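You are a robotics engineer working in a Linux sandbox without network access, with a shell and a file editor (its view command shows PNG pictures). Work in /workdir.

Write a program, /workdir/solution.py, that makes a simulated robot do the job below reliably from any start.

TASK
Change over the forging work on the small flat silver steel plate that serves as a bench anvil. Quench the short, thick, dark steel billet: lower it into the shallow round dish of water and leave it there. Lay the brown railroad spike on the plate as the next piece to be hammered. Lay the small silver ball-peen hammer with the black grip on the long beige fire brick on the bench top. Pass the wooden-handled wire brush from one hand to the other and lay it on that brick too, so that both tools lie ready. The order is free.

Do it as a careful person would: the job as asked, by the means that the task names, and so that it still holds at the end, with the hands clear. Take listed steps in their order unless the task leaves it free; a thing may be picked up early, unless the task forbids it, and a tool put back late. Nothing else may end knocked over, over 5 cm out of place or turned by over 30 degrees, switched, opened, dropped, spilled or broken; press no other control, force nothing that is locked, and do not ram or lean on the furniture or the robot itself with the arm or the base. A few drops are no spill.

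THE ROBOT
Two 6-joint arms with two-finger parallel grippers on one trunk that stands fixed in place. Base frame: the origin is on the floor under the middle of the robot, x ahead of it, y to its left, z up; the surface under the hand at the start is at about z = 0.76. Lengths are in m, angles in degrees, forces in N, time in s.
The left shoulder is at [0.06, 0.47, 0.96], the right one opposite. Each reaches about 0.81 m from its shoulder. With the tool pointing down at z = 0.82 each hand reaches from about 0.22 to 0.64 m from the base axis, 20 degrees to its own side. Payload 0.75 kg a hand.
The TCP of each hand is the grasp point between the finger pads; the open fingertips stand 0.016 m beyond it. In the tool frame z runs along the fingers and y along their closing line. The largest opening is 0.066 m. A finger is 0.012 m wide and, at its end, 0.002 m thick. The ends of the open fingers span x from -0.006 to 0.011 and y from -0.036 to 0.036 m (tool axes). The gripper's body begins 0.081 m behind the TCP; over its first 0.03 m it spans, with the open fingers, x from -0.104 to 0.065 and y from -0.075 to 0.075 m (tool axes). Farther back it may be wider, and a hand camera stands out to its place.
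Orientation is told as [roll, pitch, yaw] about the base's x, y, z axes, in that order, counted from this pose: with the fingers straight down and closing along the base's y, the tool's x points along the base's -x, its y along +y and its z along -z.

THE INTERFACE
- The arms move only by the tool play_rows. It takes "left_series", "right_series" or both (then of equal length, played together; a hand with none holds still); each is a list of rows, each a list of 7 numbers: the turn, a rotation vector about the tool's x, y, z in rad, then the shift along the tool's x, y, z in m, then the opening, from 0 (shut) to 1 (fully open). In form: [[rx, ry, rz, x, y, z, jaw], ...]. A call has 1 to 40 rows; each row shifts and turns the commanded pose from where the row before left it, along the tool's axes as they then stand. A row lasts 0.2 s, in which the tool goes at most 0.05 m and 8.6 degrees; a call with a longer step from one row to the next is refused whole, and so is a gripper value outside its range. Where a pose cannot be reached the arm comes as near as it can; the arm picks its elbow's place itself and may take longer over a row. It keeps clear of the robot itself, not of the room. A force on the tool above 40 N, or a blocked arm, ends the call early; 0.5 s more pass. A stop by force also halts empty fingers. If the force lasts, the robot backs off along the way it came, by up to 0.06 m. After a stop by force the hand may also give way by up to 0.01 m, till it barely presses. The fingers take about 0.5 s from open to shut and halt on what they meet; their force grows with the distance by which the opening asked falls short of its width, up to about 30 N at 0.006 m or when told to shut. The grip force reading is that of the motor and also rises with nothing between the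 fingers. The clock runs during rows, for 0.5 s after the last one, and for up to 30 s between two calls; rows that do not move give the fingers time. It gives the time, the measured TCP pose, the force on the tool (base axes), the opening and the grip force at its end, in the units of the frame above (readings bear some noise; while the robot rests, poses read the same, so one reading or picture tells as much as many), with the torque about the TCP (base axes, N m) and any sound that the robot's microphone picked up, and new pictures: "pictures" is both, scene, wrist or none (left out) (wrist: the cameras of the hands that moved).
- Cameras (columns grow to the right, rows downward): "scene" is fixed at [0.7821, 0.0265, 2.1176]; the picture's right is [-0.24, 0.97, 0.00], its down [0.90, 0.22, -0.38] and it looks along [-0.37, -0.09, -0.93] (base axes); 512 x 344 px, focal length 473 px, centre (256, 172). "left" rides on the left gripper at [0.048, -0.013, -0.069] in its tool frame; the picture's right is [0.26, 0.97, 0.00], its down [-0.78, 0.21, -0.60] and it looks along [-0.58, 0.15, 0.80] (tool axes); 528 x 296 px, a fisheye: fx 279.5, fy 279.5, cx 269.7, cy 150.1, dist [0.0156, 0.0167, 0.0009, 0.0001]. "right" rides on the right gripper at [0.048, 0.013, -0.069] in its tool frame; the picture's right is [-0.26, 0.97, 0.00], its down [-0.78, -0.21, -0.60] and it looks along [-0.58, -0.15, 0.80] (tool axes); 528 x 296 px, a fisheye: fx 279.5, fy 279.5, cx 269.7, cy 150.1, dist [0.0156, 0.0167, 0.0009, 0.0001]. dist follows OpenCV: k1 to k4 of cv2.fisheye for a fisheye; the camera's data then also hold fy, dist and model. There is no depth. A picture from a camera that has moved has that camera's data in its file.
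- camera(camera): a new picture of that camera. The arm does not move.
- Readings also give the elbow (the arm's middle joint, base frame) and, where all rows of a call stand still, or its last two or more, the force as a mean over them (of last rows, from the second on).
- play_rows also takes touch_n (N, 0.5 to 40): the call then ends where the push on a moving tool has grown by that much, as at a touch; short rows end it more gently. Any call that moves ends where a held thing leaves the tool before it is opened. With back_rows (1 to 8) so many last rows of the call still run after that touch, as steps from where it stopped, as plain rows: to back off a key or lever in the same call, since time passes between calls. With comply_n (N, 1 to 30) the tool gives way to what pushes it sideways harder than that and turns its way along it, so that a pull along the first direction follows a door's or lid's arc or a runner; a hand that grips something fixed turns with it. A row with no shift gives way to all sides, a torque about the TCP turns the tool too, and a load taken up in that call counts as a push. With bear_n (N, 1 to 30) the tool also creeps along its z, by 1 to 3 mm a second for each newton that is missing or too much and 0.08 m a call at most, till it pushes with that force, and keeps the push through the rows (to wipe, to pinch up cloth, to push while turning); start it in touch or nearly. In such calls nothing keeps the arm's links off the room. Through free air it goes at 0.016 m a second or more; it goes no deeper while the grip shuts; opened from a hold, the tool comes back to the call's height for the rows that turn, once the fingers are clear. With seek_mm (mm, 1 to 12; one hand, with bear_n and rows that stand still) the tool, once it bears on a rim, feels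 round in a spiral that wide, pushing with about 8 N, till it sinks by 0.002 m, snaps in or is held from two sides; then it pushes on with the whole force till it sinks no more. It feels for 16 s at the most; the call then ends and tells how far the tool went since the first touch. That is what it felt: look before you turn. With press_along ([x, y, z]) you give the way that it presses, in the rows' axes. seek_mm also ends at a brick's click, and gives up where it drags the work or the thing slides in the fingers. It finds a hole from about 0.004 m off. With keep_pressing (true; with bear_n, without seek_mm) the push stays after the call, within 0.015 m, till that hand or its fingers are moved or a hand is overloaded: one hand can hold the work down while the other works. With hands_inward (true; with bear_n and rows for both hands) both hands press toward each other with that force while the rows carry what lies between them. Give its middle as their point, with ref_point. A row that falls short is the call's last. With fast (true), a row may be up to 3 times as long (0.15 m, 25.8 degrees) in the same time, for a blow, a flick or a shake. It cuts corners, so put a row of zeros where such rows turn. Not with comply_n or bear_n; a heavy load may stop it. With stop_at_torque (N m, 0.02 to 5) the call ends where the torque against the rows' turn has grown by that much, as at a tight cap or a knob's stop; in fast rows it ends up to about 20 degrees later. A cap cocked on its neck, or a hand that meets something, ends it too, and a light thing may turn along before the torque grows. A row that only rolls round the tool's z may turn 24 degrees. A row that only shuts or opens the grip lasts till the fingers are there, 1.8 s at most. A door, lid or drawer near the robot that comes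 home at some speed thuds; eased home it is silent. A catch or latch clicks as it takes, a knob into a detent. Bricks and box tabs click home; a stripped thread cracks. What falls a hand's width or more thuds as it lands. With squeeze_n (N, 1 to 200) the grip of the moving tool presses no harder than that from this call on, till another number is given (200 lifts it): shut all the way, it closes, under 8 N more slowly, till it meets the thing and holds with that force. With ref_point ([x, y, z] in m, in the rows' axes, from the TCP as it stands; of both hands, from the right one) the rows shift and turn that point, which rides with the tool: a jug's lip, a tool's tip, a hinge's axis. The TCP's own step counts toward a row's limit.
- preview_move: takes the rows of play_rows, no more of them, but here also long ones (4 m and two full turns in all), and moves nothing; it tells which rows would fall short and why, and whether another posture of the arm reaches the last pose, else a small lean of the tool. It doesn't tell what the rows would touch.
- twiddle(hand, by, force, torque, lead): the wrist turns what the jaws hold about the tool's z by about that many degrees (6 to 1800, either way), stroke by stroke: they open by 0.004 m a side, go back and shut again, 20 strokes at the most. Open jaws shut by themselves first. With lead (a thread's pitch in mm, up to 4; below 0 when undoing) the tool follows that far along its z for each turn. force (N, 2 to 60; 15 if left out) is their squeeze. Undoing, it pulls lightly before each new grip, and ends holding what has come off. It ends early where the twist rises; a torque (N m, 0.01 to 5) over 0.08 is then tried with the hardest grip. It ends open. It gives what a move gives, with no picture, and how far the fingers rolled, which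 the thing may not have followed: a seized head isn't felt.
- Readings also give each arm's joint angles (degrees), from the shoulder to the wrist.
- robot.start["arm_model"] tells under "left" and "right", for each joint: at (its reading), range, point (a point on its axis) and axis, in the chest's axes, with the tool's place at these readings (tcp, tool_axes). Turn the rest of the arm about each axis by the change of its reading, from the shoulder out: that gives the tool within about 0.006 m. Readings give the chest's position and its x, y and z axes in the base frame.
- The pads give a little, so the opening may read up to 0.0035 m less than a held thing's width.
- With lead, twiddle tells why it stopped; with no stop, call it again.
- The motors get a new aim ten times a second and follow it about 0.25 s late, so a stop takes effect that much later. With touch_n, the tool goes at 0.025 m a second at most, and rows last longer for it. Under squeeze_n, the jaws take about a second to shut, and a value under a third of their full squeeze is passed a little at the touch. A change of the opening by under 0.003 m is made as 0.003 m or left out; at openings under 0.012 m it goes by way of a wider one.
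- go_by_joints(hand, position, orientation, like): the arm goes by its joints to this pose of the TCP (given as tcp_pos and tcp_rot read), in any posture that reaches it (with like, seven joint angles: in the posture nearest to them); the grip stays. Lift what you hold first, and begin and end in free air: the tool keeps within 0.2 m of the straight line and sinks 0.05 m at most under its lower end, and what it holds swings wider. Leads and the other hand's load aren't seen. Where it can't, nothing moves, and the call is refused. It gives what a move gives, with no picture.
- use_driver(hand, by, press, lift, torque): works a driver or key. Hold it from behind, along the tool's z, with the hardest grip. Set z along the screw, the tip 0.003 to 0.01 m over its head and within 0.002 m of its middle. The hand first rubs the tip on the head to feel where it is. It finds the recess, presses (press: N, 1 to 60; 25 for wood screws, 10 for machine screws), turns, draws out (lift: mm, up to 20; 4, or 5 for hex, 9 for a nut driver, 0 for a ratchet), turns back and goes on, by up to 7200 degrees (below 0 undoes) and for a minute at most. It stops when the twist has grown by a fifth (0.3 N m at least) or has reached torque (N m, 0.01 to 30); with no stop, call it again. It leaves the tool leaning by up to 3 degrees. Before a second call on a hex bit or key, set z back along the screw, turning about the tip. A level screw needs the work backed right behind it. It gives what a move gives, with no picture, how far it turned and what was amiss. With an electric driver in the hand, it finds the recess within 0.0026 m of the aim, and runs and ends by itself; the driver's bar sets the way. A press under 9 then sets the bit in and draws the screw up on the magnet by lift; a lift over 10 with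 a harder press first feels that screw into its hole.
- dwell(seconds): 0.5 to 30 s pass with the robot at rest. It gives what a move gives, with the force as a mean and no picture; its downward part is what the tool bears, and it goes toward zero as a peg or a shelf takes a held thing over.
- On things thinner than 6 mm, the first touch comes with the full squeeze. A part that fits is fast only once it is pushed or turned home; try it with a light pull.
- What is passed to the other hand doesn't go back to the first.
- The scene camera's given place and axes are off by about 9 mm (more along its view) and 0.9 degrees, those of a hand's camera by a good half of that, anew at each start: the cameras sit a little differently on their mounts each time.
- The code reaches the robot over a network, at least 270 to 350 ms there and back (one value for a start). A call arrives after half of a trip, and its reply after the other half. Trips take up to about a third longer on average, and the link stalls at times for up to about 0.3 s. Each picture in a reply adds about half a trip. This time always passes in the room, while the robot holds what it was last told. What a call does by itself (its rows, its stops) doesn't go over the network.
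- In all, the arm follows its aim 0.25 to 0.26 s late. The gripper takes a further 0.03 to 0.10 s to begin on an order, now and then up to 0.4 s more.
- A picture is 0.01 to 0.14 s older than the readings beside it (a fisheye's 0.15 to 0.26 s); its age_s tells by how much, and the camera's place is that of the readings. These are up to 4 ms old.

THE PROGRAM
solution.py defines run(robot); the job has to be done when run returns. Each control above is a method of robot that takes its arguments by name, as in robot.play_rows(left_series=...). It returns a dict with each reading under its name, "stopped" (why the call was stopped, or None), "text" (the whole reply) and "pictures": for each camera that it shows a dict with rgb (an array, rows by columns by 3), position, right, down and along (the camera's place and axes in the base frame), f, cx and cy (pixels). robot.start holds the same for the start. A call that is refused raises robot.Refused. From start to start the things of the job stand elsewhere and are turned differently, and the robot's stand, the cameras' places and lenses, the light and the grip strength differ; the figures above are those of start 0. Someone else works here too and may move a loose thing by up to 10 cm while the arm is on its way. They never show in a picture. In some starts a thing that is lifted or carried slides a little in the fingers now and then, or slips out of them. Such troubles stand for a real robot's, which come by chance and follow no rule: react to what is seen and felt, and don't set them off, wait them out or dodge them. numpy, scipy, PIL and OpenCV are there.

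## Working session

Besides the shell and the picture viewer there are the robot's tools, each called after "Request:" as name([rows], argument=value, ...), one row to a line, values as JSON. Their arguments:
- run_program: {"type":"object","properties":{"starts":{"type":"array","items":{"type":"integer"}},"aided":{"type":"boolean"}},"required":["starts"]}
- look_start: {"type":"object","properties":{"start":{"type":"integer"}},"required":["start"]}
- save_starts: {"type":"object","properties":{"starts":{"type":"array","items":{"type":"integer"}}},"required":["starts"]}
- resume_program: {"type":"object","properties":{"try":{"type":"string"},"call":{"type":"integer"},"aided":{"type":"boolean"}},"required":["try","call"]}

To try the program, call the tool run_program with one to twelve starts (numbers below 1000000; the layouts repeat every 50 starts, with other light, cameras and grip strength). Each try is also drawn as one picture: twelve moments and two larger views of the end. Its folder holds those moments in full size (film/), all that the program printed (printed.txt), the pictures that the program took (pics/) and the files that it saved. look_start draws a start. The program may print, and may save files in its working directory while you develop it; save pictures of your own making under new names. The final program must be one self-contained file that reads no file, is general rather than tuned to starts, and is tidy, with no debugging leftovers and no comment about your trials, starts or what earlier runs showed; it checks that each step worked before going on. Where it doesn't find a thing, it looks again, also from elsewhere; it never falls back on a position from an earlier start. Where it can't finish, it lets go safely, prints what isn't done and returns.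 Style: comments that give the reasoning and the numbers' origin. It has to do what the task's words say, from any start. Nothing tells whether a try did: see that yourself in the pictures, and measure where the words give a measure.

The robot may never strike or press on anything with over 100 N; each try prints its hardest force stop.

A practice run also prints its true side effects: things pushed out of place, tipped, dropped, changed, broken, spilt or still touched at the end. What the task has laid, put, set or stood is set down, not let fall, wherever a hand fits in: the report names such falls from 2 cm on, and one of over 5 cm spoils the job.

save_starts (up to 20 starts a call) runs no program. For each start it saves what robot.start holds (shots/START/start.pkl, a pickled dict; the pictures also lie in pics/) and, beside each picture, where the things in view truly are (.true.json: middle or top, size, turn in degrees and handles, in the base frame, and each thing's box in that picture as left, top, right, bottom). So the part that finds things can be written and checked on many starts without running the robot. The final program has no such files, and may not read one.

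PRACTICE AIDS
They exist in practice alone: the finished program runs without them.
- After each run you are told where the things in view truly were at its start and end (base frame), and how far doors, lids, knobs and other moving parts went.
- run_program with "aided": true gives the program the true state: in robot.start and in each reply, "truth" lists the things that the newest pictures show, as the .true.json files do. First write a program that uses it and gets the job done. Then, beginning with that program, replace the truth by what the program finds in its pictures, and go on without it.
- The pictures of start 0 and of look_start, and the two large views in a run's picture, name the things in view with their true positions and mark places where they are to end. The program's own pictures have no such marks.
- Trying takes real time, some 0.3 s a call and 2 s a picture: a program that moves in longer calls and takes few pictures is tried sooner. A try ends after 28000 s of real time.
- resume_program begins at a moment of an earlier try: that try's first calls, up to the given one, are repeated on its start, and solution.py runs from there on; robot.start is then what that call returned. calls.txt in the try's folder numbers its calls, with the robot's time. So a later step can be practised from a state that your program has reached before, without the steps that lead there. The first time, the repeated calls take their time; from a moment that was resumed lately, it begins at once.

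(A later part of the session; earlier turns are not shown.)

```bash
cd /workdir/dev && wc -l parts/*.py && cat parts/p5_arm.py
```

```text
  177 parts/p1_geometry.py
  127 parts/p2_shapes.py
  138 parts/p3_view.py
  251 parts/p4_align.py
  130 parts/p5_arm.py
  185 parts/p6_cell.py
  211 parts/p7_plan.py
  290 parts/p8_job.py
 1509 total


# ---------------------------------------------------------------------- arms

# Step lengths per row of 0.2 s: an empty hand, a loaded one, and close to things.
BRISK, STEADY, GENTLE = 0.035, 0.022, 0.012
JAW_ROOM = 9 * MM  # between each open pad and the thing; the hand gets within 3 mm of its aim
# At 0.55 N per mm, a lead within these limits lets a blocked hand press with 25 N at most.
LEAD_LIMITS = (-0.03, -0.03, -0.018, -0.1, -0.1, -0.1), (0.03, 0.03, 0.06, 0.1, 0.1, 0.1)


class Arm:
    """One arm, told where to go in true poses.

    The soft joints come to rest up to 10 mm short, and 25 mm more under the billet. So the command
    is kept ahead of the wanted reading by a `lead`, which `settle` learns from what is missing.
    """

    def __init__(self, cell, hand):
        self.cell, self.hand, self.chain = cell, hand, cell.map.chains[hand]
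        self.command, self.lead = read_pose(cell.reply, hand), np.zeros(6)
        self.goal, self.opening = self.pose(), FULL_OPEN
        self.load = None
        self.engaged = False  # whether the fingers are down among the things
        # Behind the bench and turned inward, the hand leaves the scene camera a clear view.
        side = np.sign(self.chain.shoulder[1])
        self.rest_pose = pose_at(0.09, 0.22 * side, 1.02, -80 * DEG * side)

    def pose(self):
        return self.cell.map.hand_pose(self.cell.reply, self.hand)

    def width(self):
        return self.cell.reply[self.hand + "_grip_width"]

    def load_pose(self, pose=None):
        """Pose of the thing in the hand, with the hand where it is or at `pose`."""
        return compose(self.pose() if pose is None else pose, relative(self.load.grip, pose_at()))

    def solve(self, pose):
        return self.chain.inverse(pose[:3] - self.cell.map[self.hand, "shift"], axes_of(pose) * TOOL)

    def rows_along(self, poses):
        """Rows through the poses, within the limits of 0.05 m and 8.6 degrees, and the last command."""
        rows, (tcp, tool) = [], self.command
        for pose in poses:
            q = self.solve(pose)
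            if q is None:
                raise Trouble(f"the {self.hand} hand's way is out of reach")
            aim, axes = self.chain.forward(q - self.cell.map[self.hand, "joints"])[:2]
            shift = aim + self.lead[:3] - tcp
            spin = tool.T @ turn_between(tool, turn(self.lead[3:]) @ axes)
            count = int(max(np.linalg.norm(shift) / 0.049, np.linalg.norm(spin) / (8.5 * DEG))) + 1
            for _ in range(count):
                rows.append([*(spin / count).tolist(), *(shift @ tool / count).tolist(), self.opening / FULL_OPEN])
                tool = tool @ turn(spin / count)
            tcp = tcp + shift
        return rows, (tcp, tool)

    def play(self, rows):
        """Play rows; gives why they were stopped, or None. Notices a load that has left the hand."""
        self.cell.reply = self.cell.robot.play_rows(**{self.hand + "_series": rows})
        stopped = self.cell.reply["stopped"]
        if stopped:
            self.command, self.goal = read_pose(self.cell.reply, self.hand), self.pose()
        if self.load and self.width() < 0.5 * self.load.shape.width:
            name, self.load, self.lead = self.load.name, None, np.zeros(6)
            raise Trouble(f"the {name} has slipped out of the {self.hand} hand")
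        return stopped

    def wait_rows(self, count):
        return [[0.0] * 6 + [self.opening / FULL_OPEN]] * count

    def move(self, target, step=BRISK):
        """Go to a pose.

        Far out and under load, the joints' friction can read as 40 N and stop a slow move. A hand in
        free air then gets going again by a quick rise, in which shoulder and elbow pull together.
        """
        for stops in range(5):
            via = self.goal + pose_at(z=0.03 * (stops > 1))
            poses = [via, *self.chain.path(via, target, step)]
            rows, self.command = self.rows_along(poses if stops > 1 else poses[1:])
            self.goal, rows = target.copy(), rows + self.wait_rows(2)
            if not any(self.play(rows[i:i + 40]) for i in range(0, len(rows), 40)):
                return
        raise Trouble(f"the {self.hand} hand is held up")

    def settle(self, tolerance):
        """Correct the lead till the hand is within the tolerance of its goal; gives what is left."""
        for tries_left in (3, 2, 1, 0):
            pose = self.pose()
            miss = np.r_[(self.goal - pose)[:3], turn_between(axes_of(pose), axes_of(self.goal))]
            distance = np.linalg.norm(miss * [1, 1, 1, 0.1, 0.1, 0.1])
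            if distance < tolerance or not tries_left:
                return distance
            self.lead = np.clip(self.lead + miss, *LEAD_LIMITS)
            self.move(self.goal, GENTLE)

    def land(self, height):
        """Lower the load till it rests, which should be at this TCP height; gives how much higher it was.

        A change in the joints' friction reads like a touch, so the force is no guide. The load rests
        when the hand stops following: the soft arm then presses with 4 N more for each step of 8 mm.
        """
        self.move(self.goal - pose_at(z=28 * MM), GENTLE / 2)  # takes up the friction's 20 mm of slack
        stalls = 0
        while self.goal[2] > height - 48 * MM and self.pose()[2] > height - 12 * MM:
            before = self.pose()[2]
            self.move(self.goal - pose_at(z=8 * MM), GENTLE / 2)
            stalls = stalls + 1 if before - self.pose()[2] < 3 * MM else 0
            if stalls > (self.pose()[2] > height + 5 * MM):  # an early stall has to hold twice
                break
        self.lead = np.zeros(6)
        self.move(self.pose(), GENTLE)  # stop pressing, or the fingers would sink as they open
        return self.pose()[2] - height

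    def set_jaws(self, opening):
        self.opening = float(min(opening, FULL_OPEN))
        self.play(self.wait_rows(3))

    def withdraw(self):
        """Open just enough, and draw the fingers straight up."""
        self.load = None
        self.set_jaws(max(self.opening, self.width() + 2 * JAW_ROOM))
        self.move(self.goal + pose_at(z=0.06), GENTLE)
        self.engaged = False


# What a hand holds; `grip` is the hand's pose as seen from the thing.
Load = namedtuple("Load", "name shape grip")
```

```bash
cd /workdir/dev && cat parts/p8_job.py
```

```text
# ----------------------------------------------------------------------- job

AWKWARD = 14  # from this cost on, a thing is first moved to where it is easier to take
TRIES = 7     # for each thing


class Job:
    def __init__(self, robot):
        self.cell = Cell(robot)
        self.map, self.plan = self.cell.map, Planner(self.cell)
        self.left, self.right = self.cell.arms
        self.calibrated = set()
        self.laid = set()     # things that were set down on their goals and not touched since
        self.relayed = set()  # things that were set down within easier reach and not lost since
        self.passed = False   # whether the brush has gone from the left hand to the right

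    # ---- moving

    def travel(self, arm, target, opening=None, descend=True):
        """Up if need be, across clear of everything while the jaws get ready, and down to a pose."""
        height = self.plan.safe_height(arm, target)
        if height > arm.pose()[2] + 3 * MM:
            arm.move(arm.goal + pose_at(z=max(height - arm.goal[2], 0)), GENTLE if arm.load else STEADY)
            arm.settle(8 * MM)
        arm.opening = opening or arm.opening
        arm.move(target + pose_at(z=max(height - target[2], 0)), STEADY if arm.load else BRISK)
        if descend and height > target[2]:
            arm.move(target, GENTLE)

    def park(self, arm):
        if np.linalg.norm((arm.goal - arm.rest_pose)[:3]) > 0.02:
            self.travel(arm, arm.rest_pose, FULL_OPEN)

    # ---- looking

    def look_from(self, arm, point, yaw, distance):
        """The hand camera's picture of a point, as a list; empty if the arm can't get a view of it."""
        self.park(self.cell.other(arm))
        pose = self.plan.viewpoint(arm, point, yaw, distance)
        if pose is None:
            return []
        self.travel(arm, pose, FULL_OPEN)
        return self.cell.views(arm.hand)

    def calibrate(self, arm):
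        """Three views of the things from different sides give the arm's joint offsets."""
        if arm not in self.calibrated and self.map.shapes:
            spots = np.array([self.map[name][:3] for name in self.map.shapes])
            own = spots[np.argsort(np.linalg.norm(spots - arm.chain.shoulder, axis=1))[:4]]
            point = (own.mean(0) + spots.mean(0)) / 2
            for swing in (-45, 0, 45):
                self.cell.refine(self.look_from(arm, point, arm.chain.bearing(point) + swing * DEG, 0.34))
            self.calibrated.add(arm)

    def look_for(self, name, spot):
        """Look for a thing round a spot with the nearer hand's camera; tells whether it was found."""
        arm, point = self.left if spot[1] > 0 else self.right, np.r_[spot[:2], BENCH_Z]
        self.calibrate(arm)
        views = self.look_from(arm, point, arm.chain.bearing(point), 0.3)
        found = bool(views) and self.cell.search(name, views, point[:2] + square(SHIFT))
        self.cell.refine(views)
        return found

    def survey(self):
        """With the hands out of the way, find everything; what is missing is looked for from close by."""
        self.cell.take_stock(self.cell.views("scene"))
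        for name in sorted(self.cell.expected - set(self.map.shapes)):
            if not self.look_for(name, self.map[name]):
                self.cell.expected.remove(name)

    def find(self, name):
        """Comb the bench for a thing that the survey hasn't shown."""
        spots = [(x, y) for y in (0.36, 0.12, -0.12, -0.36) for x in (0.33, 0.56)]
        if name not in self.map.shapes and not any(self.look_for(name, spot) for spot in spots):
            raise Trouble(f"the {name} isn't to be seen")

    # ---- taking

    def choose(self, name):
        """(arm, grip, room, places): how to take a thing, and where to if not straight to its goal."""
        shape = self.map.shapes[name]
        arms = [self.right] if name == "brush" and self.passed else self.cell.arms
        if name == "brush" and not self.passed:
            cost, *pick = self.plan.best_pass(self.left, self.right)
            worker = self.left
        else:
            cost, *pick = self.plan.best_pick(name, arms, self.plan.goal_places(name, shape))
            worker = min(arms, key=lambda arm: np.linalg.norm(self.map[GOALS[name]][:3] - arm.chain.shoulder))
        if cost == np.inf or (cost > AWKWARD and name not in self.relayed):
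            places = self.plan.free_places(name, shape, worker.chain.shoulder * [1, 0.6, 1] + [0.3, 0, 0])
            detour, *relay = self.plan.best_pick(name, arms, places)
            if detour < np.inf:
                return *relay, places
        if cost == np.inf:
            raise Trouble(f"no way was found to take the {name}")
        return *pick, None

    def lies_as_planned(self, arm, name, grip):
        """Take a close look, for the last millimetres and in case the thing has been moved."""
        shape, planned = self.map.shapes[name], self.map[name]
        middle = to_base(planned, np.array([grip[0] / 2, 0, shape.top]))
        views = self.look_from(arm, middle, planned[3] + grip[3], 0.14 + 0.85 * shape.radius)
        if not self.cell.follow(name, views or self.cell.views("scene")):
            raise Trouble(f"the {name} isn't where it was")
        self.cell.refine(views)
        shift = relative(planned, self.map[name])
        return self.map.shapes[name] is shape and np.linalg.norm(shift[:4] * [1, 1, 1, 0.1]) < 15 * MM

    def pick(self, name):
        """Take a thing; gives the arm that holds it and the places that it was taken for."""
        second_look = False
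        for _ in range(5):
            arm, grip, room, places = self.choose(name)
            self.calibrate(arm)
            if not self.lies_as_planned(arm, name, grip):
                second_look = False
                continue
            # Line up with the fingertips just above the thing; going on down, the lag stays the same.
            shape = self.map.shapes[name]
            above = compose(self.map[name], grip) + pose_at(z=shape.top - shape.tips + 5 * MM)
            self.travel(arm, above, shape.width + 2 * room)
            arm.settle(2 * MM)
            # From so close a thing can look amiss; it is in place if a second look from above says so.
            if self.cell.still_there(name, self.cell.views(arm.hand)) or second_look:
                self.grasp(arm, name, grip)
                return arm, places
            second_look = True
        raise Trouble(f"the {name} doesn't lie still")

    def grasp(self, arm, name, grip):
        shape, pose = self.map.shapes[name], self.map[name]
        self.laid.discard(name)
        arm.engaged = True
        arm.move(compose(pose, grip), GENTLE / 2)
        if arm.settle(2 * MM) > 6 * MM:
            raise Trouble(f"the fingers don't get round the {name}")
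        arm.set_jaws(0)
        if abs(arm.width() - shape.width) > 4 * MM:
            raise Trouble(f"the fingers haven't closed on the {name}")
        # The pads have centred and squared the thing; the rest of the grip is as the hand got to it.
        reached = relative(pose, arm.pose())
        arm.load = Load(name, shape, pose_at(reached[0], 0, reached[2], grip[3], *reached[4:]))
        self.cell.forget(name)
        self.cell.expected.discard(name)
        self.relayed.discard(name)

    # ---- passing on and setting down

    def bring(self, arm, places):
        """Carry the load to above the best of the places; gives that place."""
        place = self.plan.best_place(arm, arm.load, arm.load_pose(), places)[1]
        if place is None:
            raise Trouble(f"there is no place for the {arm.load.name} within reach")
        self.travel(arm, compose(place, arm.load.grip) + pose_at(z=0.02), descend=False)
        return place

    def set_down(self, arm, place, floor, highest=0.018):
        """Let go only once the load is felt to rest, and at about the height of that floor."""
        load, hand = arm.load, compose(place, arm.load.grip)
        arm.move(hand + pose_at(z=0.02), GENTLE)
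        arm.settle(2.5 * MM)
        if not -0.012 < arm.land(hand[2]) < highest:
            raise Trouble(f"the {load.name} doesn't come to rest on the {floor}")
        pose = arm.load_pose()
        self.cell.note(load.name, load.shape, pose_at(*pose[:2], BENCH_Z + FLOORS[floor], pose[3]))
        arm.withdraw()

    def deliver(self, arm):
        """Lay the load on its goal, which may be moved while the hand is on its way."""
        name, shape, _ = arm.load
        holder, second_look = GOALS[name], False
        for _ in range(4):
            planned = self.map[holder]
            place = self.bring(arm, self.plan.goal_places(name, shape))
            views = self.cell.views(arm.hand, "scene")
            if self.cell.still_there(holder, views) or second_look:
                self.cell.refine(views)
                self.set_down(arm, compose(self.map[holder], relative(planned, place)), holder)
                self.laid.add(name)
                return
            self.travel(arm, self.plan.stand_off(arm, planned[:3]), descend=False)
            self.cell.take_stock(self.cell.views("scene"))
            if holder not in self.map.shapes:
                break
            second_look = np.linalg.norm((self.map[holder] - planned)[:2]) < 10 * MM
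        raise Trouble(f"the {holder} isn't where it was")

    def hand_over(self, giver, taker):
        """Pass the brush in the air: the giver lets go only once the taker's fingers are felt to hold it."""
        name, shape, held = giver.load
        giver.move(compose(self.bring(giver, self.plan.passing_places(shape, held)), held), GENTLE)
        giver.settle(3 * MM)
        x, facing = max(PASS_GRIPS, key=lambda other: abs(other[0] - held[0]))
        grip = grip_pose(shape, x, facing, PASS_LEAN)
        self.travel(taker, compose(compose(giver.load_pose(), grip), pose_at(-0.03, 0, 0.11, pitch=-10 * DEG)))
        self.cell.check_load(giver, self.cell.views(taker.hand, "scene", show_load=True))
        taker.opening, taker.engaged = shape.width + 3 * JAW_ROOM, True
        for height, step in ((0.03, GENTLE), (0, GENTLE / 2)):
            taker.move(compose(giver.load_pose(), grip) + pose_at(z=height), step)
            taker.settle(2 * MM)
        taker.set_jaws(0)
        if abs(taker.width() - shape.width) > 4 * MM:
            raise Trouble("the second hand hasn't closed on the brush")
        reached = relative(giver.load_pose(), taker.pose())
        taker.load, giver.load = Load(name, shape, pose_at(reached[0], 0, reached[2], facing, *reached[4:])), None
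        giver.set_jaws(shape.width + 3 * JAW_ROOM)
        self.passed = True
        giver.move(compose(giver.goal, pose_at(z=0.09)), GENTLE)
        giver.engaged = False
        self.park(giver)

    def transfer(self, name):
        if name == "brush":
            self.calibrate(self.right)
        arm, places = self.pick(name)
        if places:
            self.set_down(arm, self.bring(arm, places), "bench")
            self.relayed.add(name)
        elif name == "brush" and not self.passed:
            self.hand_over(arm, self.right)
            self.deliver(self.right)
        else:
            self.deliver(arm)

    def clear_hands(self):
        """Empty hands rise, a load left over from trouble is set down on the bare bench, and both arms park."""
        for arm in sorted(self.cell.arms, key=lambda arm: bool(arm.load)):
            if arm.load:
                places = self.plan.free_places(arm.load.name, arm.load.shape, arm.pose())
                self.set_down(arm, self.bring(arm, places), "bench", highest=np.inf)
            elif arm.engaged:
                arm.withdraw()
            self.park(arm)

    # ---- the whole

    def in_place(self, name):
        """Whether a thing was set down on its goal and is seen to lie well within it."""
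        if name not in self.laid or name not in self.map.shapes:
            return False
        shape, pose = self.map.shapes[name], self.map[name]
        points = shape.footprint(pose)[:, :3] if name == "billet" else [pose[:3], shape.centre(pose)]
        return self.cell.depth_in(GOALS[name], points) > 6 * MM

    def next_step(self, tries):
        things = self.cell.things()
        plate_taken = "billet" in things and self.cell.beneath(*things["billet"]) == "plate"
        return next((name for name in GOALS if not self.in_place(name) and tries[name] < TRIES
                     and not (name == "spike" and plate_taken)), None)

    def let_go(self):
        """At the very end: a load that has found no place is lowered where it is, and the hands go clear."""
        for arm in self.cell.arms:
            with suppress(Trouble, self.cell.robot.Refused):
                if arm.load:
                    arm.land(arm.pose()[2] + BENCH_Z - arm.load_pose()[2])
            with suppress(Trouble, self.cell.robot.Refused):
                if arm.load or arm.engaged:
                    arm.withdraw()
                self.park(arm)

    def run(self):
        """Look, do the next open step, and look again, till all is seen in place or the tries are spent."""
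        tries = dict.fromkeys(GOALS, 0)
        for _ in range(TRIES * len(GOALS) + 5):
            try:
                self.clear_hands()
                self.survey()
                name = self.next_step(tries)
                if name is None:
                    break
                tries[name] += 1
                self.find(GOALS[name])
                self.find(name)
                if name in self.laid:  # it seems amiss from afar: look closely before taking it up again
                    self.look_for(name, self.map[name])
                if not self.in_place(name):
                    self.transfer(name)
            except (Trouble, self.cell.robot.Refused) as trouble:
                print(f"Trouble: {trouble}.")
        self.let_go()
        for name in GOALS:
            if not self.in_place(name):
                print(f"Not done: the {name} isn't seen to lie on the {GOALS[name]}.")


def run(robot):
    Job(robot).run()
```

```bash
cd /workdir/dev && cat parts/p7_plan.py
```

```text
# ------------------------------------------------------------------ planning
#
# Each choice (grip, place, viewpoint) is the cheapest of a list. A cost of 1 is about one mild drawback.

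CARRY_ROOM = 22 * MM  # under whatever moves over the bench; a moving arm strays by 10 mm
PASS_LEAN = 35 * DEG  # facing each other at this lean, two hands fit on the brush's head with 25 mm between
PASS_GRIPS = ((5 * MM, 0), (100 * MM, np.pi))  # x and facing: either end of the head's flat sides


def over(value, limit, unit):
    return (max(value - limit, 0) / unit) ** 2


def grip_pose(shape, x, facing, lean):
    """The hand's pose as seen from a thing. The fingertips' corners are 16 mm past the TCP, 11 mm beside it."""
    return pose_at(x, 0, shape.tips + 16 * MM * np.cos(lean) + 11 * MM * abs(np.sin(lean)), facing, lean)


class Planner:
    def __init__(self, cell):
        self.cell, self.map = cell, cell.map

    def obstacles(self, balls, skip=()):
        """For each known thing: how far the balls' centres are beside it and above it."""
        for name, (shape, pose) in self.cell.things().items():
            if name not in skip and np.linalg.norm(balls[:, :2] - pose[:2], axis=1).min() < shape.radius + 0.07:
                yield name, shape.outside(pose, balls[:, :3]), to_local(pose, balls[:, :3])[:, 2] - shape.top

    def gap(self, balls, skip):
        """Least distance from the balls to the things, and to the robot's stand behind the bench."""
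        gaps = [np.hypot(np.maximum(balls[:, 0] - 0.15, 0), np.maximum(balls[:, 2] - 0.84, 0)),
                np.where(balls[:, 3] > 12 * MM, balls[:, 2] - BENCH_Z, np.inf)]  # only fingers belong near the bench
        for name, beside, above in self.obstacles(balls, skip):
            if name == "dish":  # hollow: its wall slopes in by 15 mm on the way down
                beside = np.maximum(beside, -beside - 5 * MM + 0.4 * np.minimum(above, 0))
            within = np.minimum(np.maximum(beside, above), 0)
            gaps.append(np.hypot(np.maximum(beside, 0), np.maximum(above, 0)) + within)
        return (np.array(gaps) - balls[:, 3]).min()

    def crowding(self, balls, skip):
        gap = self.gap(balls, skip)
        return np.inf if gap < -2 * MM else over(-gap, -10 * MM, 5 * MM)

    def strain(self, arm, pose):
        """Cost of the arm's posture. With the elbow bent under 55 degrees, its friction can read as 40 N."""
        q = arm.solve(pose)
        if q is None or min(*(q - arm.chain.low), *(arm.chain.high - q)) < 10 * DEG or q[2] < 33 * DEG:
            return np.inf
        elbow, roll = q[2] / DEG, abs(q[5]) / DEG
        return over(-elbow, -64, 11) + over(elbow, 145, 12) + over(roll, 110, 35)

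    def hand_cost(self, arm, pose, opening, skip=()):
        cost = self.strain(arm, pose)
        if cost < np.inf:
            balls, others = hand_balls(pose, opening), self.map.arm_balls(self.cell.reply, self.cell.other(arm).hand)
            apart = np.linalg.norm(balls[:, None, :3] - others[:, :3], axis=-1) - balls[:, 3:] - others[:, 3]
            # Tall cans stand on the bench beyond the left shoulder.
            sideways = np.where(balls[:, 0] > 0.2, balls[:, 1] + balls[:, 3], 0).max()
            cost += self.crowding(balls, skip) + over(-apart.min(), -15 * MM, 8 * MM) + over(sideways, 0.49, 0.04)
        return cost

    def work_cost(self, arm, shape, pose, grip, skip, room=JAW_ROOM):
        """Cost of holding a thing at a pose, and of getting there from above."""
        hand = compose(pose, grip)
        cost = self.strain(arm, hand + pose_at(z=0.06))
        return cost if cost == np.inf else cost + self.hand_cost(arm, hand, shape.width + 2 * room, skip)

    def safe_height(self, arm, target):
        """TCP height at which the hand and its load clear everything on their way to a pose."""
        height, skip = 0, [arm.load.name] if arm.load else []
        for pose in [arm.goal, *arm.chain.path(arm.goal, target, 0.02)]:
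            balls = hand_balls(pose, arm.width())
            if arm.load:
                balls = np.vstack([balls, arm.load.shape.footprint(arm.load_pose(pose))])
            lowest = (balls[:, 2] - balls[:, 3]).min() - BENCH_Z
            for _, beside, above in self.obstacles(balls, skip):
                lowest = np.min(above - balls[:, 3], where=beside - balls[:, 3] < 20 * MM, initial=lowest)
            height = max(height, pose[2] - lowest + CARRY_ROOM)
        return height

    def viewpoint(self, arm, point, yaw, distance):
        """A hand pose, facing about `yaw`, whose camera sees a point through the gap between the fingers."""
        sight = self.map.mounts[arm.hand][0] * TOOL + distance * np.array([np.sin(28 * DEG), 0, -np.cos(28 * DEG)])
        options = []
        for swing, lean in product((0, 20, -20, 45, -45, 80, -80), (0, -12, 12, 24, 36)):
            pose = pose_at(yaw=yaw + swing * DEG, pitch=lean * DEG)
            pose[:3] = point - to_base(pose, sight)
            options.append((self.hand_cost(arm, pose, FULL_OPEN) + (swing / 25) ** 2 + (lean / 25) ** 2, pose))
        cost, pose = min(options, key=lambda option: option[0])
        return pose if cost < 15 else None

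    def stand_off(self, arm, point):
        """A pose over the bench at which the arm leaves the scene camera a view round a point."""
        camera, options = np.array(self.cell.robot.start["pictures"]["scene"]["position"]), []
        for x, y in product(np.arange(0.32, 0.55, 0.055), np.arange(-0.4, 0.41, 0.08)):
            pose = np.r_[x, y, arm.goal[2:]]
            pose[3] += arm.chain.bearing(pose) - arm.chain.bearing(arm.goal)
            cost = self.strain(arm, pose) + np.linalg.norm((pose - arm.goal)[:2]) / 0.1
            if cost < np.inf:
                balls = np.vstack([hand_balls(pose, arm.width()), arm.chain.link_balls(arm.solve(pose))])
                rays = balls[:, :3] - camera
                hidden = camera + rays * (point[2] - camera[2]) / rays[:, 2:]
                clear = (np.linalg.norm(hidden - point, axis=1) - balls[:, 3]).min()
                options.append((cost + over(-clear, -0.18, 0.03), pose))
        return min(options, key=lambda option: option[0], default=(0, arm.goal))[1]

    @staticmethod
    def grips(shape):
        """(cost, grip) across a thing at its centre of mass, since the pads hold only about 0.13 N m of twist."""
        return [((shift / 6) ** 2 + ((lean - 8) / 30) ** 2, grip_pose(shape, shape.balance + shift * MM, facing, lean * DEG))
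                for shift, facing, lean in product((0, -7, 7), (0, np.pi), (-10, 0, 10, 20, 28, 35))]

    def goal_places(self, name, shape):
        """(cost, pose) for a thing on its goal. A slight tilt brings a far place within reach."""
        holder = GOALS[name]
        if holder == "dish":
            local = [((pitch / 8) ** 2, pose_at(yaw=yaw * DEG, pitch=pitch * DEG))
                     for yaw, pitch in product(range(0, 360, 15), (0, -10, 10))]
        else:
            # Lengthwise, with the middle between the thing's centre and its centre of mass over the
            # holder's. The hammer keeps to one side with its face outward, which leaves the brush a lane.
            lanes = {"spike": [(0, 0), (3, 10), (3, -10)],
                     "hammer": [(0, 23 * np.sign(shape.points[:, 1].mean())), (9, 0)],
                     "brush": [(0.5, 31), (0.5, -31), (0, 22), (0, -22), (0, 0), (3, 37), (3, -37)]}[name]
            local = []
            for (cost, lane), ends, skew, roll in product(lanes, (0, 180), (0, -7, 7, -14, 14), (0, -6, 6, -12, 12)):
                pose = compose(pose_at(yaw=ends * DEG, y=lane * MM * np.cos(ends * DEG)), pose_at(yaw=skew * DEG, roll=roll * DEG))
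                pose = compose(pose, pose_at(x=-0.55 * shape.balance))
                local.append((cost + (skew / 7) ** 2 + (roll / 6) ** 2, pose))
        places = []
        for cost, pose in local:
            pose = compose(self.map[holder] * [1, 1, 0, 1, 0, 0], pose)
            pose[2] += BENCH_Z + FLOORS[holder] - shape.footprint(pose)[:, 2].min()
            places.append((cost + self.crowding(shape.footprint(pose), (name, holder)), pose))
        return places

    def free_places(self, name, shape, near):
        """(cost, pose) on the bare bench, between its edge and the tools at its back; the nearer a point the better."""
        places = []
        for x, y, yaw in product(np.arange(0.32, 0.58, 0.05), np.arange(-0.4, 0.41, 0.05), range(0, 360, 30)):
            pose = pose_at(x, y, BENCH_Z, yaw * DEG)
            feet = shape.footprint(pose)
            within = (np.abs(feet[:, :2] - (0.46, 0)) < (0.18, 0.44)).all()
            if within and self.cell.beneath(shape, pose) == "bench" and self.gap(feet, [name]) > 25 * MM:
                places.append((np.linalg.norm(pose[:2] - near[:2]) / 0.05, pose))
        return places

    def best_place(self, arm, load, start, places, bound=np.inf):
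        """(cost, pose) of the best of the places for a load that is now at `start`; long turns cost."""
        best = (bound, None)
        first = compose(start, load.grip)
        for cost, pose in sorted(places, key=lambda place: place[0]):
            if cost >= best[0]:
                break
            hand = compose(pose, load.grip)
            swing = wrap(hand[3] - arm.chain.bearing(hand)) - wrap(first[3] - arm.chain.bearing(first))
            cost += (swing / (130 * DEG)) ** 2
            if cost < best[0]:
                holder = self.cell.beneath(load.shape, pose)
                cost += self.work_cost(arm, load.shape, pose, load.grip, (load.name, holder if holder != "dish" else None))
            if cost < best[0]:
                best = (cost, pose)
        return best

    def pick_cost(self, arm, name, grip):
        """Cost of taking a thing where it lies, and the room to leave beside it."""
        shape, pose = self.map.shapes[name], self.map[name]
        holder = self.cell.beneath(shape, pose)
        skip = (name, holder if holder != "dish" else None)
        return min((self.work_cost(arm, shape, pose, grip, skip, room) + extra, room)
                   for room, extra in ((JAW_ROOM, 0), (5 * MM, 1.5)))

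    def best_pick(self, name, arms, places):
        """(cost, arm, grip, room) for taking a thing to one of the places with one hand."""
        shape, best = self.map.shapes[name], (np.inf, None, None, None)
        picks = []
        for arm, (cost, grip) in product(arms, self.grips(shape)):
            extra, room = self.pick_cost(arm, name, grip)
            picks.append((cost + extra, arm, grip, room))
        for cost, arm, grip, room in sorted(picks, key=lambda pick: pick[0]):
            if cost < best[0]:
                extra, place = self.best_place(arm, Load(name, shape, grip), self.map[name], places, min(best[0], 40) - cost)
                if place is not None:
                    best = (cost + extra, arm, grip, room)
        return best

    def passing_places(self, shape, grip):
        """(cost, pose) of the brush between the arms, the giver facing right, low over the bare bench."""
        places = []
        for x, y, skew in product((0.3, 0.33, 0.36, 0.39), (-0.09, -0.03, 0.03), (0, -15, 15)):
            pose = compose(pose_at(x, y, BENCH_Z, (skew - 90) * DEG - grip[3]), pose_at(x=-0.05))
            lift = max([0] + [-np.min(above, where=beside < 20 * MM, initial=0)
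                              for _, beside, above in self.obstacles(shape.footprint(pose), ["brush"])])
            pose[2] += lift + 30 * MM
            places.append((lift / 0.02 + (skew / 15) ** 2 + over(-x, -0.36, 0.04) + ((y + 0.03) / 0.08) ** 2, pose))
        return places

    def best_pass(self, giver, taker):
        """(cost, arm, grip, room) for taking the brush so that the other hand can take it on to the brick."""
        shape, options = self.map.shapes["brush"], []
        places = self.goal_places("brush", shape)
        grips = [grip_pose(shape, x, facing, PASS_LEAN) for x, facing in PASS_GRIPS]
        for grip, onward in (grips, grips[::-1]):
            cost, room = self.pick_cost(giver, "brush", grip)
            there, place = self.best_place(giver, Load("brush", shape, grip), self.map["brush"], self.passing_places(shape, grip))
            if place is not None:
                cost += self.best_place(taker, Load("brush", shape, onward), place, places)[0]
            options.append((cost + there, giver, grip, room))
        return min(options, key=lambda option: option[0])
```

```bash
cd /workdir/dev && cat parts/p1_geometry.py parts/p2_shapes.py
```

```text
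from collections import namedtuple
from contextlib import suppress
from copy import copy
from itertools import product

import cv2
import numpy as np
from scipy.spatial.transform import Rotation

HANDS = ("left", "right")
BENCH_Z = 0.76      # bench top, from the robot's description
FULL_OPEN = 0.066   # largest opening of the jaws
MM, DEG = 1e-3, np.pi / 180
UP = np.array([0.0, 0.0, 1.0])


class Trouble(Exception):
    """A step didn't work; the job looks at the bench again and goes on from what it finds."""


# ------------------------------------------------------------------ geometry
#
# A pose is (x, y, z, yaw, pitch, roll) in m and rad. A thing's x axis runs from its tail to its
# head, and its origin lies on whatever it rests on. A hand's origin is its TCP, its z axis runs up
# the fingers and its x axis is the way its camera faces; pitch swings the fingers that way.

TOOL = np.array([-1, 1, -1])  # the robot's tool axes are a hand's axes with these signs


def turn(rotvec):
    return Rotation.from_rotvec(rotvec).as_matrix()


def turn_between(a, b):
    """Rotation vector, in base axes, that takes the axes a to the axes b."""
    return Rotation.from_matrix(b @ a.T).as_rotvec()


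def wrap(angle, period=2 * np.pi):
    return (angle + period / 2) % period - period / 2


def axes_of(pose):
    return Rotation.from_euler("ZYX", pose[..., 3:] * [1, -1, 1]).as_matrix()


def pose_of(position, axes):
    return np.r_[position, Rotation.from_matrix(axes).as_euler("ZYX") * [1, -1, 1]]


def pose_at(x=0, y=0, z=0, yaw=0, pitch=0, roll=0):
    return np.array([x, y, z, yaw, pitch, roll], float)


def to_base(pose, points):
    return points @ axes_of(pose).T + pose[:3]


def to_local(pose, points):
    return (points - pose[:3]) @ axes_of(pose)


def compose(pose, local):
    """The pose that is `local` as seen from `pose`."""
    return pose_of(to_base(pose, local[:3]), axes_of(pose) @ axes_of(local))


def relative(pose, other):
    """The pose `other` as seen from `pose`."""
    return pose_of(to_local(pose, other[:3]), axes_of(pose).T @ axes_of(other))


def read_pose(reply, hand):
    """TCP and tool axes as the robot reads them."""
    axes = Rotation.from_euler("xyz", reply[hand + "_tcp_rot"], degrees=True).as_matrix()
    return np.array(reply[hand + "_tcp_pos"]), axes * TOOL


class Chain:
    """Kinematics of one arm, from the model that the robot gives of itself."""

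    def __init__(self, start, hand):
        model = start["arm_model"][hand]
        origin = np.array(start["chest position"])
        self.hand = hand
        self.joints = [i for i, (low, high) in enumerate(model["range"]) if high > low]
        self.home = np.radians(model["at"])[self.joints]
        self.low, self.high = np.radians(model["range"])[self.joints].T
        self.points = np.array(model["point"])[self.joints] + origin
        self.axes = np.array(model["axis"])[self.joints]
        self.axes /= np.linalg.norm(self.axes, axis=1, keepdims=True)
        self.tcp = np.array(model["tcp"]) + origin
        self.tool = Rotation.from_matrix(np.array(model["tool_axes"]).T).as_matrix()
        self.shoulder, elbow, wrist = self.points[[1, 2, 4]]
        self.reach = np.linalg.norm(elbow - self.shoulder) + np.linalg.norm(wrist - elbow)
        self.hand_length = np.linalg.norm(self.tcp - wrist)

    def read(self, reply):
        return np.radians(reply[self.hand + "_joint angles"])[self.joints]

    def forward(self, q):
        """TCP, tool axes, and a point on and the direction of each joint's axis."""
        rot, shift, points, axes = np.eye(3), np.zeros(3), [], []
        for step, point, axis in zip(turn(self.axes * (q - self.home)[:, None]), self.points, self.axes):
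            points.append(rot @ point + shift)
            axes.append(rot @ axis)
            shift = shift + rot @ (point - step @ point)
            rot = rot @ step
        return rot @ self.tcp + shift, rot @ self.tool, np.array(points), np.array(axes)

    def link_balls(self, q):
        """The upper arm and the forearm as balls (x, y, z, radius)."""
        shoulder, elbow, wrist = self.forward(q)[2][[1, 2, 4]]
        points = np.vstack([np.linspace(shoulder, elbow, 10), np.linspace(elbow, wrist, 10)])
        return np.c_[points, np.full(len(points), 0.05)]

    def bearing(self, point):
        """Direction of a point from the shoulder."""
        return np.arctan2(point[1] - self.shoulder[1], point[0] - self.shoulder[0])

    def inverse(self, tcp, tool):
        """Joint angles of the usual, elbow-up posture for a pose; None if there are none."""
        wrist = tcp - self.hand_length * tool[:, 2]
        if np.linalg.norm(wrist - self.shoulder) > self.reach:
            return None
        # Waist and wrist roll are turned to about the right place, Newton's method does the rest.
        q = self.home.copy()
        swing = wrap(self.bearing(wrist) - self.bearing(self.points[4]))
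        q[0] += swing * np.sign(self.axes[0, 2])
        q[5] += turn_between(turn(UP * swing) @ self.tool, tool)[2] * np.sign(self.axes[5, 2])
        for _ in range(20):
            at, axes, points, directions = self.forward(q)
            miss = np.r_[tcp - at, turn_between(axes, tool)]
            if np.linalg.norm(miss) < 1e-4:
                return wrap(q)
            slope = np.c_[np.cross(directions, at - points), directions].T
            step = np.linalg.lstsq(slope, miss, rcond=1e-3)[0]
            q = q + step * min(1, 0.5 / np.abs(step).max())
        return None

    def path(self, start, end, step):
        """Hand poses from start to end, about `step` apart.

        The wrist swings round the shoulder, so all of the way is within reach if both ends are,
        and the hand turns the way round that keeps its roll joint off the stops.
        """
        def polar(pose):
            wrist = to_base(pose, UP * self.hand_length)
            bearing = self.bearing(wrist)
            radius = np.linalg.norm((wrist - self.shoulder)[:2])
            return np.array([bearing, radius, wrist[2], wrap(pose[3] - bearing), *pose[4:]])

        a, b = polar(start), polar(end)
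        # A turn of 1 rad moves the far parts of the hand and its load by about 0.25 m.
        length = np.linalg.norm((b - a) * [max(a[1], b[1]), 1, 1, 0.25, 0.25, 0.25])
        poses = np.linspace(a, b, int(length / step) + 2)[1:]
        # Stop short of the stretched-out arm, where the joints would race.
        farthest = np.sqrt((0.975 * self.reach) ** 2 - (poses[:, 2] - self.shoulder[2]) ** 2)
        bearing, radius = poses[:, 0].copy(), np.minimum(poses[:, 1], farthest)
        poses[:, :2] = self.shoulder[:2] + radius[:, None] * np.c_[np.cos(bearing), np.sin(bearing)]
        poses[:, 3] += bearing
        poses[:, :3] -= self.hand_length * axes_of(poses)[:, :, 2]
        return poses


# The hand as balls (x, y, z, radius in mm; one side, the other is its mirror image). A finger's y
# counts from its pad. The body: hand camera, finger rail, the block opposite the camera, wrist.
FINGER_BALLS = np.array([(-8, 1, -13, 2), (2, 1, -13, 2), (-8, 4, 0, 5), (3, 4, 0, 5), (-11, 9, 15, 7),
                         (8, 9, 15, 7), (-18, 14, 35, 10), (18, 14, 35, 10), (0, 12, 55, 20)]) * MM
BODY_BALLS = np.array([(-54, 13, 78, 13), (0, 15, 85, 33), (0, 50, 85, 33), (90, 5, 113, 33), (50, 0, 120, 20),
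                       (0, 0, 140, 45), (0, 0, 190, 45)]) * MM


def hand_balls(pose, opening):
    half = np.vstack([FINGER_BALLS + [0, opening / 2, 0, 0], BODY_BALLS])
    balls = np.vstack([half, half * [1, -1, 1, 1]])
    return np.c_[to_base(pose, balls[:, :3]), balls[:, 3]]


# -------------------------------------------------------------------- things
#
# The things are the same from start to start; their outlines (mm) and colours were measured in
# close-ups. Colours are (lightness, red - blue, green - grey) in log units, relative to the bench.

LIGHT, WARM = 0, 1
WOOD, RUST, CLAY = (0.1, 0.23, 0.02), (-0.07, 0.26, -0.035), (0.27, 0.16, 0.03)
STEEL, DARK_STEEL, RUBBER = (0.1, -0.04, 0.01), (-0.14, -0.09, -0.02), (-0.33, 0, 0)
BRIGHT, ENAMEL = (0.28, -0.03, 0), (-0.22, -0.04, 0)

# An outline runs counter-clockwise round a level face. It is looked for in the picture's
# `channel`; `sign` is 1 where the face stands out from its surroundings in that channel, and 0
# where that depends on the background and on how the shadows fall.
Outline = namedtuple("Outline", "points normals colour channel sign")


def outline(corners, z, colour, channel, sign, closed=True):
    """Points every 4 mm along a polygon at the height z, with their outward normals."""
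    corners = np.array([(*corner, z) for corner in corners], float)
    points, normals = [], []
    for a, b in zip(corners, np.roll(corners, -1, axis=0) if closed else corners[1:]):
        length = np.linalg.norm(b - a)
        count = max(1, round(length / (4 if length > 40 else 2.5)))  # short edges fix the ends: more weight
        points += [a + (b - a) * (i + 0.5) / count for i in range(count)]
        normals += [np.cross(b - a, UP) / length] * count
    return Outline(np.array(points) * MM, np.array(normals), np.array(colour, np.float32), channel, sign)


def box(length, width):
    return [(-length / 2, -width / 2), (length / 2, -width / 2), (length / 2, width / 2), (-length / 2, width / 2)]


def circle(radius):
    return [(radius * np.cos(a), radius * np.sin(a)) for a in np.arange(72) * 5 * DEG]


def mirrored(corners):
    return [(x, -y) for x, y in corners[::-1]]


def both_sides(half):
    """A polygon that is symmetric about its long axis, from its left half listed head to tail."""
    return mirrored(half) + half


SPIKE = [(-80, 0), (-56, -8), (68.5, -8), (68.5, -11.5), (80.5, -9.5), (79.5, 24.5), (68.5, 25.5), (68.5, 8), (-56, 8)]
BRUSH = both_sides([(133, 4), (128, 12), (119, 15.5), (10, 15.5), (-17, 10.5), (-121, 12.5), (-131, 10.5), (-136, 4)])
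BRISTLES = [(4, 26), (5, 0), (125, 0), (126, 26)]
HAMMER_STEEL = [(-5, -7.5), (105, -8), (106, -16), (109, -20), (107, -27), (115, -33), (123, -27), (120, -19),
                (125, -11), (125, 10), (120, 27), (123, 32), (123, 59), (106, 59), (106, 32), (109, 27), (105, 10),
                (-5, 8.5)]
HAMMER_GRIP = [(-5, 13.5), (-120, 15.5), (-126, 11), (-126, -9), (-120, -13.5), (-5, -11.5)]


class Shape:
    """One way a thing can lie; lengths are given in mm.

    period: the turn after which it looks the same; top: its height; balance: x of its centre of
    mass; width: across where it is gripped; tips: how high above its foot the fingertips belong;
    belly: (x, height) along its underside.
    """

    def __init__(self, outlines, period, top, balance=0, width=0, tips=0, belly=((0, 0),)):
        self.outlines, self.period, self.belly = outlines, period * DEG, np.transpose(belly) * MM
        self.top, self.balance, self.width, self.tips = np.array([top, balance, width, tips]) * MM
        self.points = np.vstack([o.points for o in outlines])
        self.normals = np.vstack([o.normals for o in outlines])
        self.radius = np.linalg.norm(self.points[:, :2], axis=1).max()

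    def outside(self, pose, points):
        """How far points are, seen from above, outside the thing at a pose; negative inside."""
        local = to_local(pose, points)[:, :2]
        if not self.period:
            return np.linalg.norm(local, axis=1) - self.radius
        offsets = local[:, None] - self.points[:, :2]
        distances = np.linalg.norm(offsets, axis=-1)
        nearest, each = distances.argmin(1), np.arange(len(points))
        return distances[each, nearest] * np.sign((offsets[each, nearest] * self.normals[nearest, :2]).sum(1))

    def surface(self, pose, points):
        """Height of the thing over the bench at points seen from above; its outermost 2 mm don't count."""
        depth = -self.outside(pose, points)
        top = self.top if self.period else np.interp(depth, (5 * MM, 15 * MM), (self.top, FLOORS["dish"]))
        return np.where(depth > 2 * MM, pose[2] + top - BENCH_Z, 0)

    def centre(self, pose):
        """The point under the centre of mass."""
        return to_base(pose, np.array([self.balance, 0, 0]))

    def footprint(self, pose):
        """Points (as balls of no size) round the thing's underside."""
        points = to_base(pose, self.points[::3] * [1, 1, 0])
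        return np.c_[points, np.zeros(len(points))]

    def body(self, pose):
        """Balls that cover the thing with 4 mm to spare."""
        inside = (self.points - 7 * MM * self.normals) * [1, 1, 0]
        points = np.vstack([inside + UP * z for z in (7 * MM, self.top - 7 * MM)])
        return np.c_[to_base(pose, points), np.full(len(points), 11 * MM)]


def spike(corners):
    return Shape([outline(corners, 15, RUST, WARM, 1)], 360, 16, balance=10, width=16, tips=1.5)


def hammer(steel, grip):
    outlines = [outline(steel, 14.5, STEEL, LIGHT, 0), outline(grip, 14, RUBBER, LIGHT, 0, closed=False)]
    return Shape(outlines, 360, 24, balance=54, width=21, tips=1.5)


# For each thing its usual way of lying, then those in which it may land after a slip.
SHAPES = {
    "brick": [Shape([outline(box(228.5, 115), 63, CLAY, WARM, 1)], 180, 64)],
    # The dish alone is round and hollow; its outlines are the water's edge and the rim.
    "dish": [Shape([outline(circle(47.6), 11.5, BRIGHT, LIGHT, 1), outline(circle(67.7), 39, ENAMEL, LIGHT, 0)],
                   0, 41)],
    "plate": [Shape([outline(box(110, 70), 8, BRIGHT, LIGHT, 1)], 180, 8)],
    "hammer": [hammer(HAMMER_STEEL, HAMMER_GRIP), hammer(mirrored(HAMMER_STEEL), mirrored(HAMMER_GRIP))],
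    # The pads hold the brush best with their very ends on its wooden back, 26 to 40 mm up.
    "brush": [Shape([outline(BRUSH, 33, WOOD, WARM, 1)], 360, 40, balance=37, width=30, tips=18, belly=BRISTLES)],
    "spike": [spike(SPIKE), spike(mirrored(SPIKE))],
    "billet": [Shape([outline(box(90, 28), 22, DARK_STEEL, LIGHT, 0)], 180, 22, width=28, tips=3)],
}
GOALS = {"hammer": "brick", "brush": "brick", "billet": "dish", "spike": "plate"}
FLOORS = {"bench": 0, "dish": 4 * MM, "plate": 8 * MM, "brick": 64 * MM}  # where a load comes to lie
```

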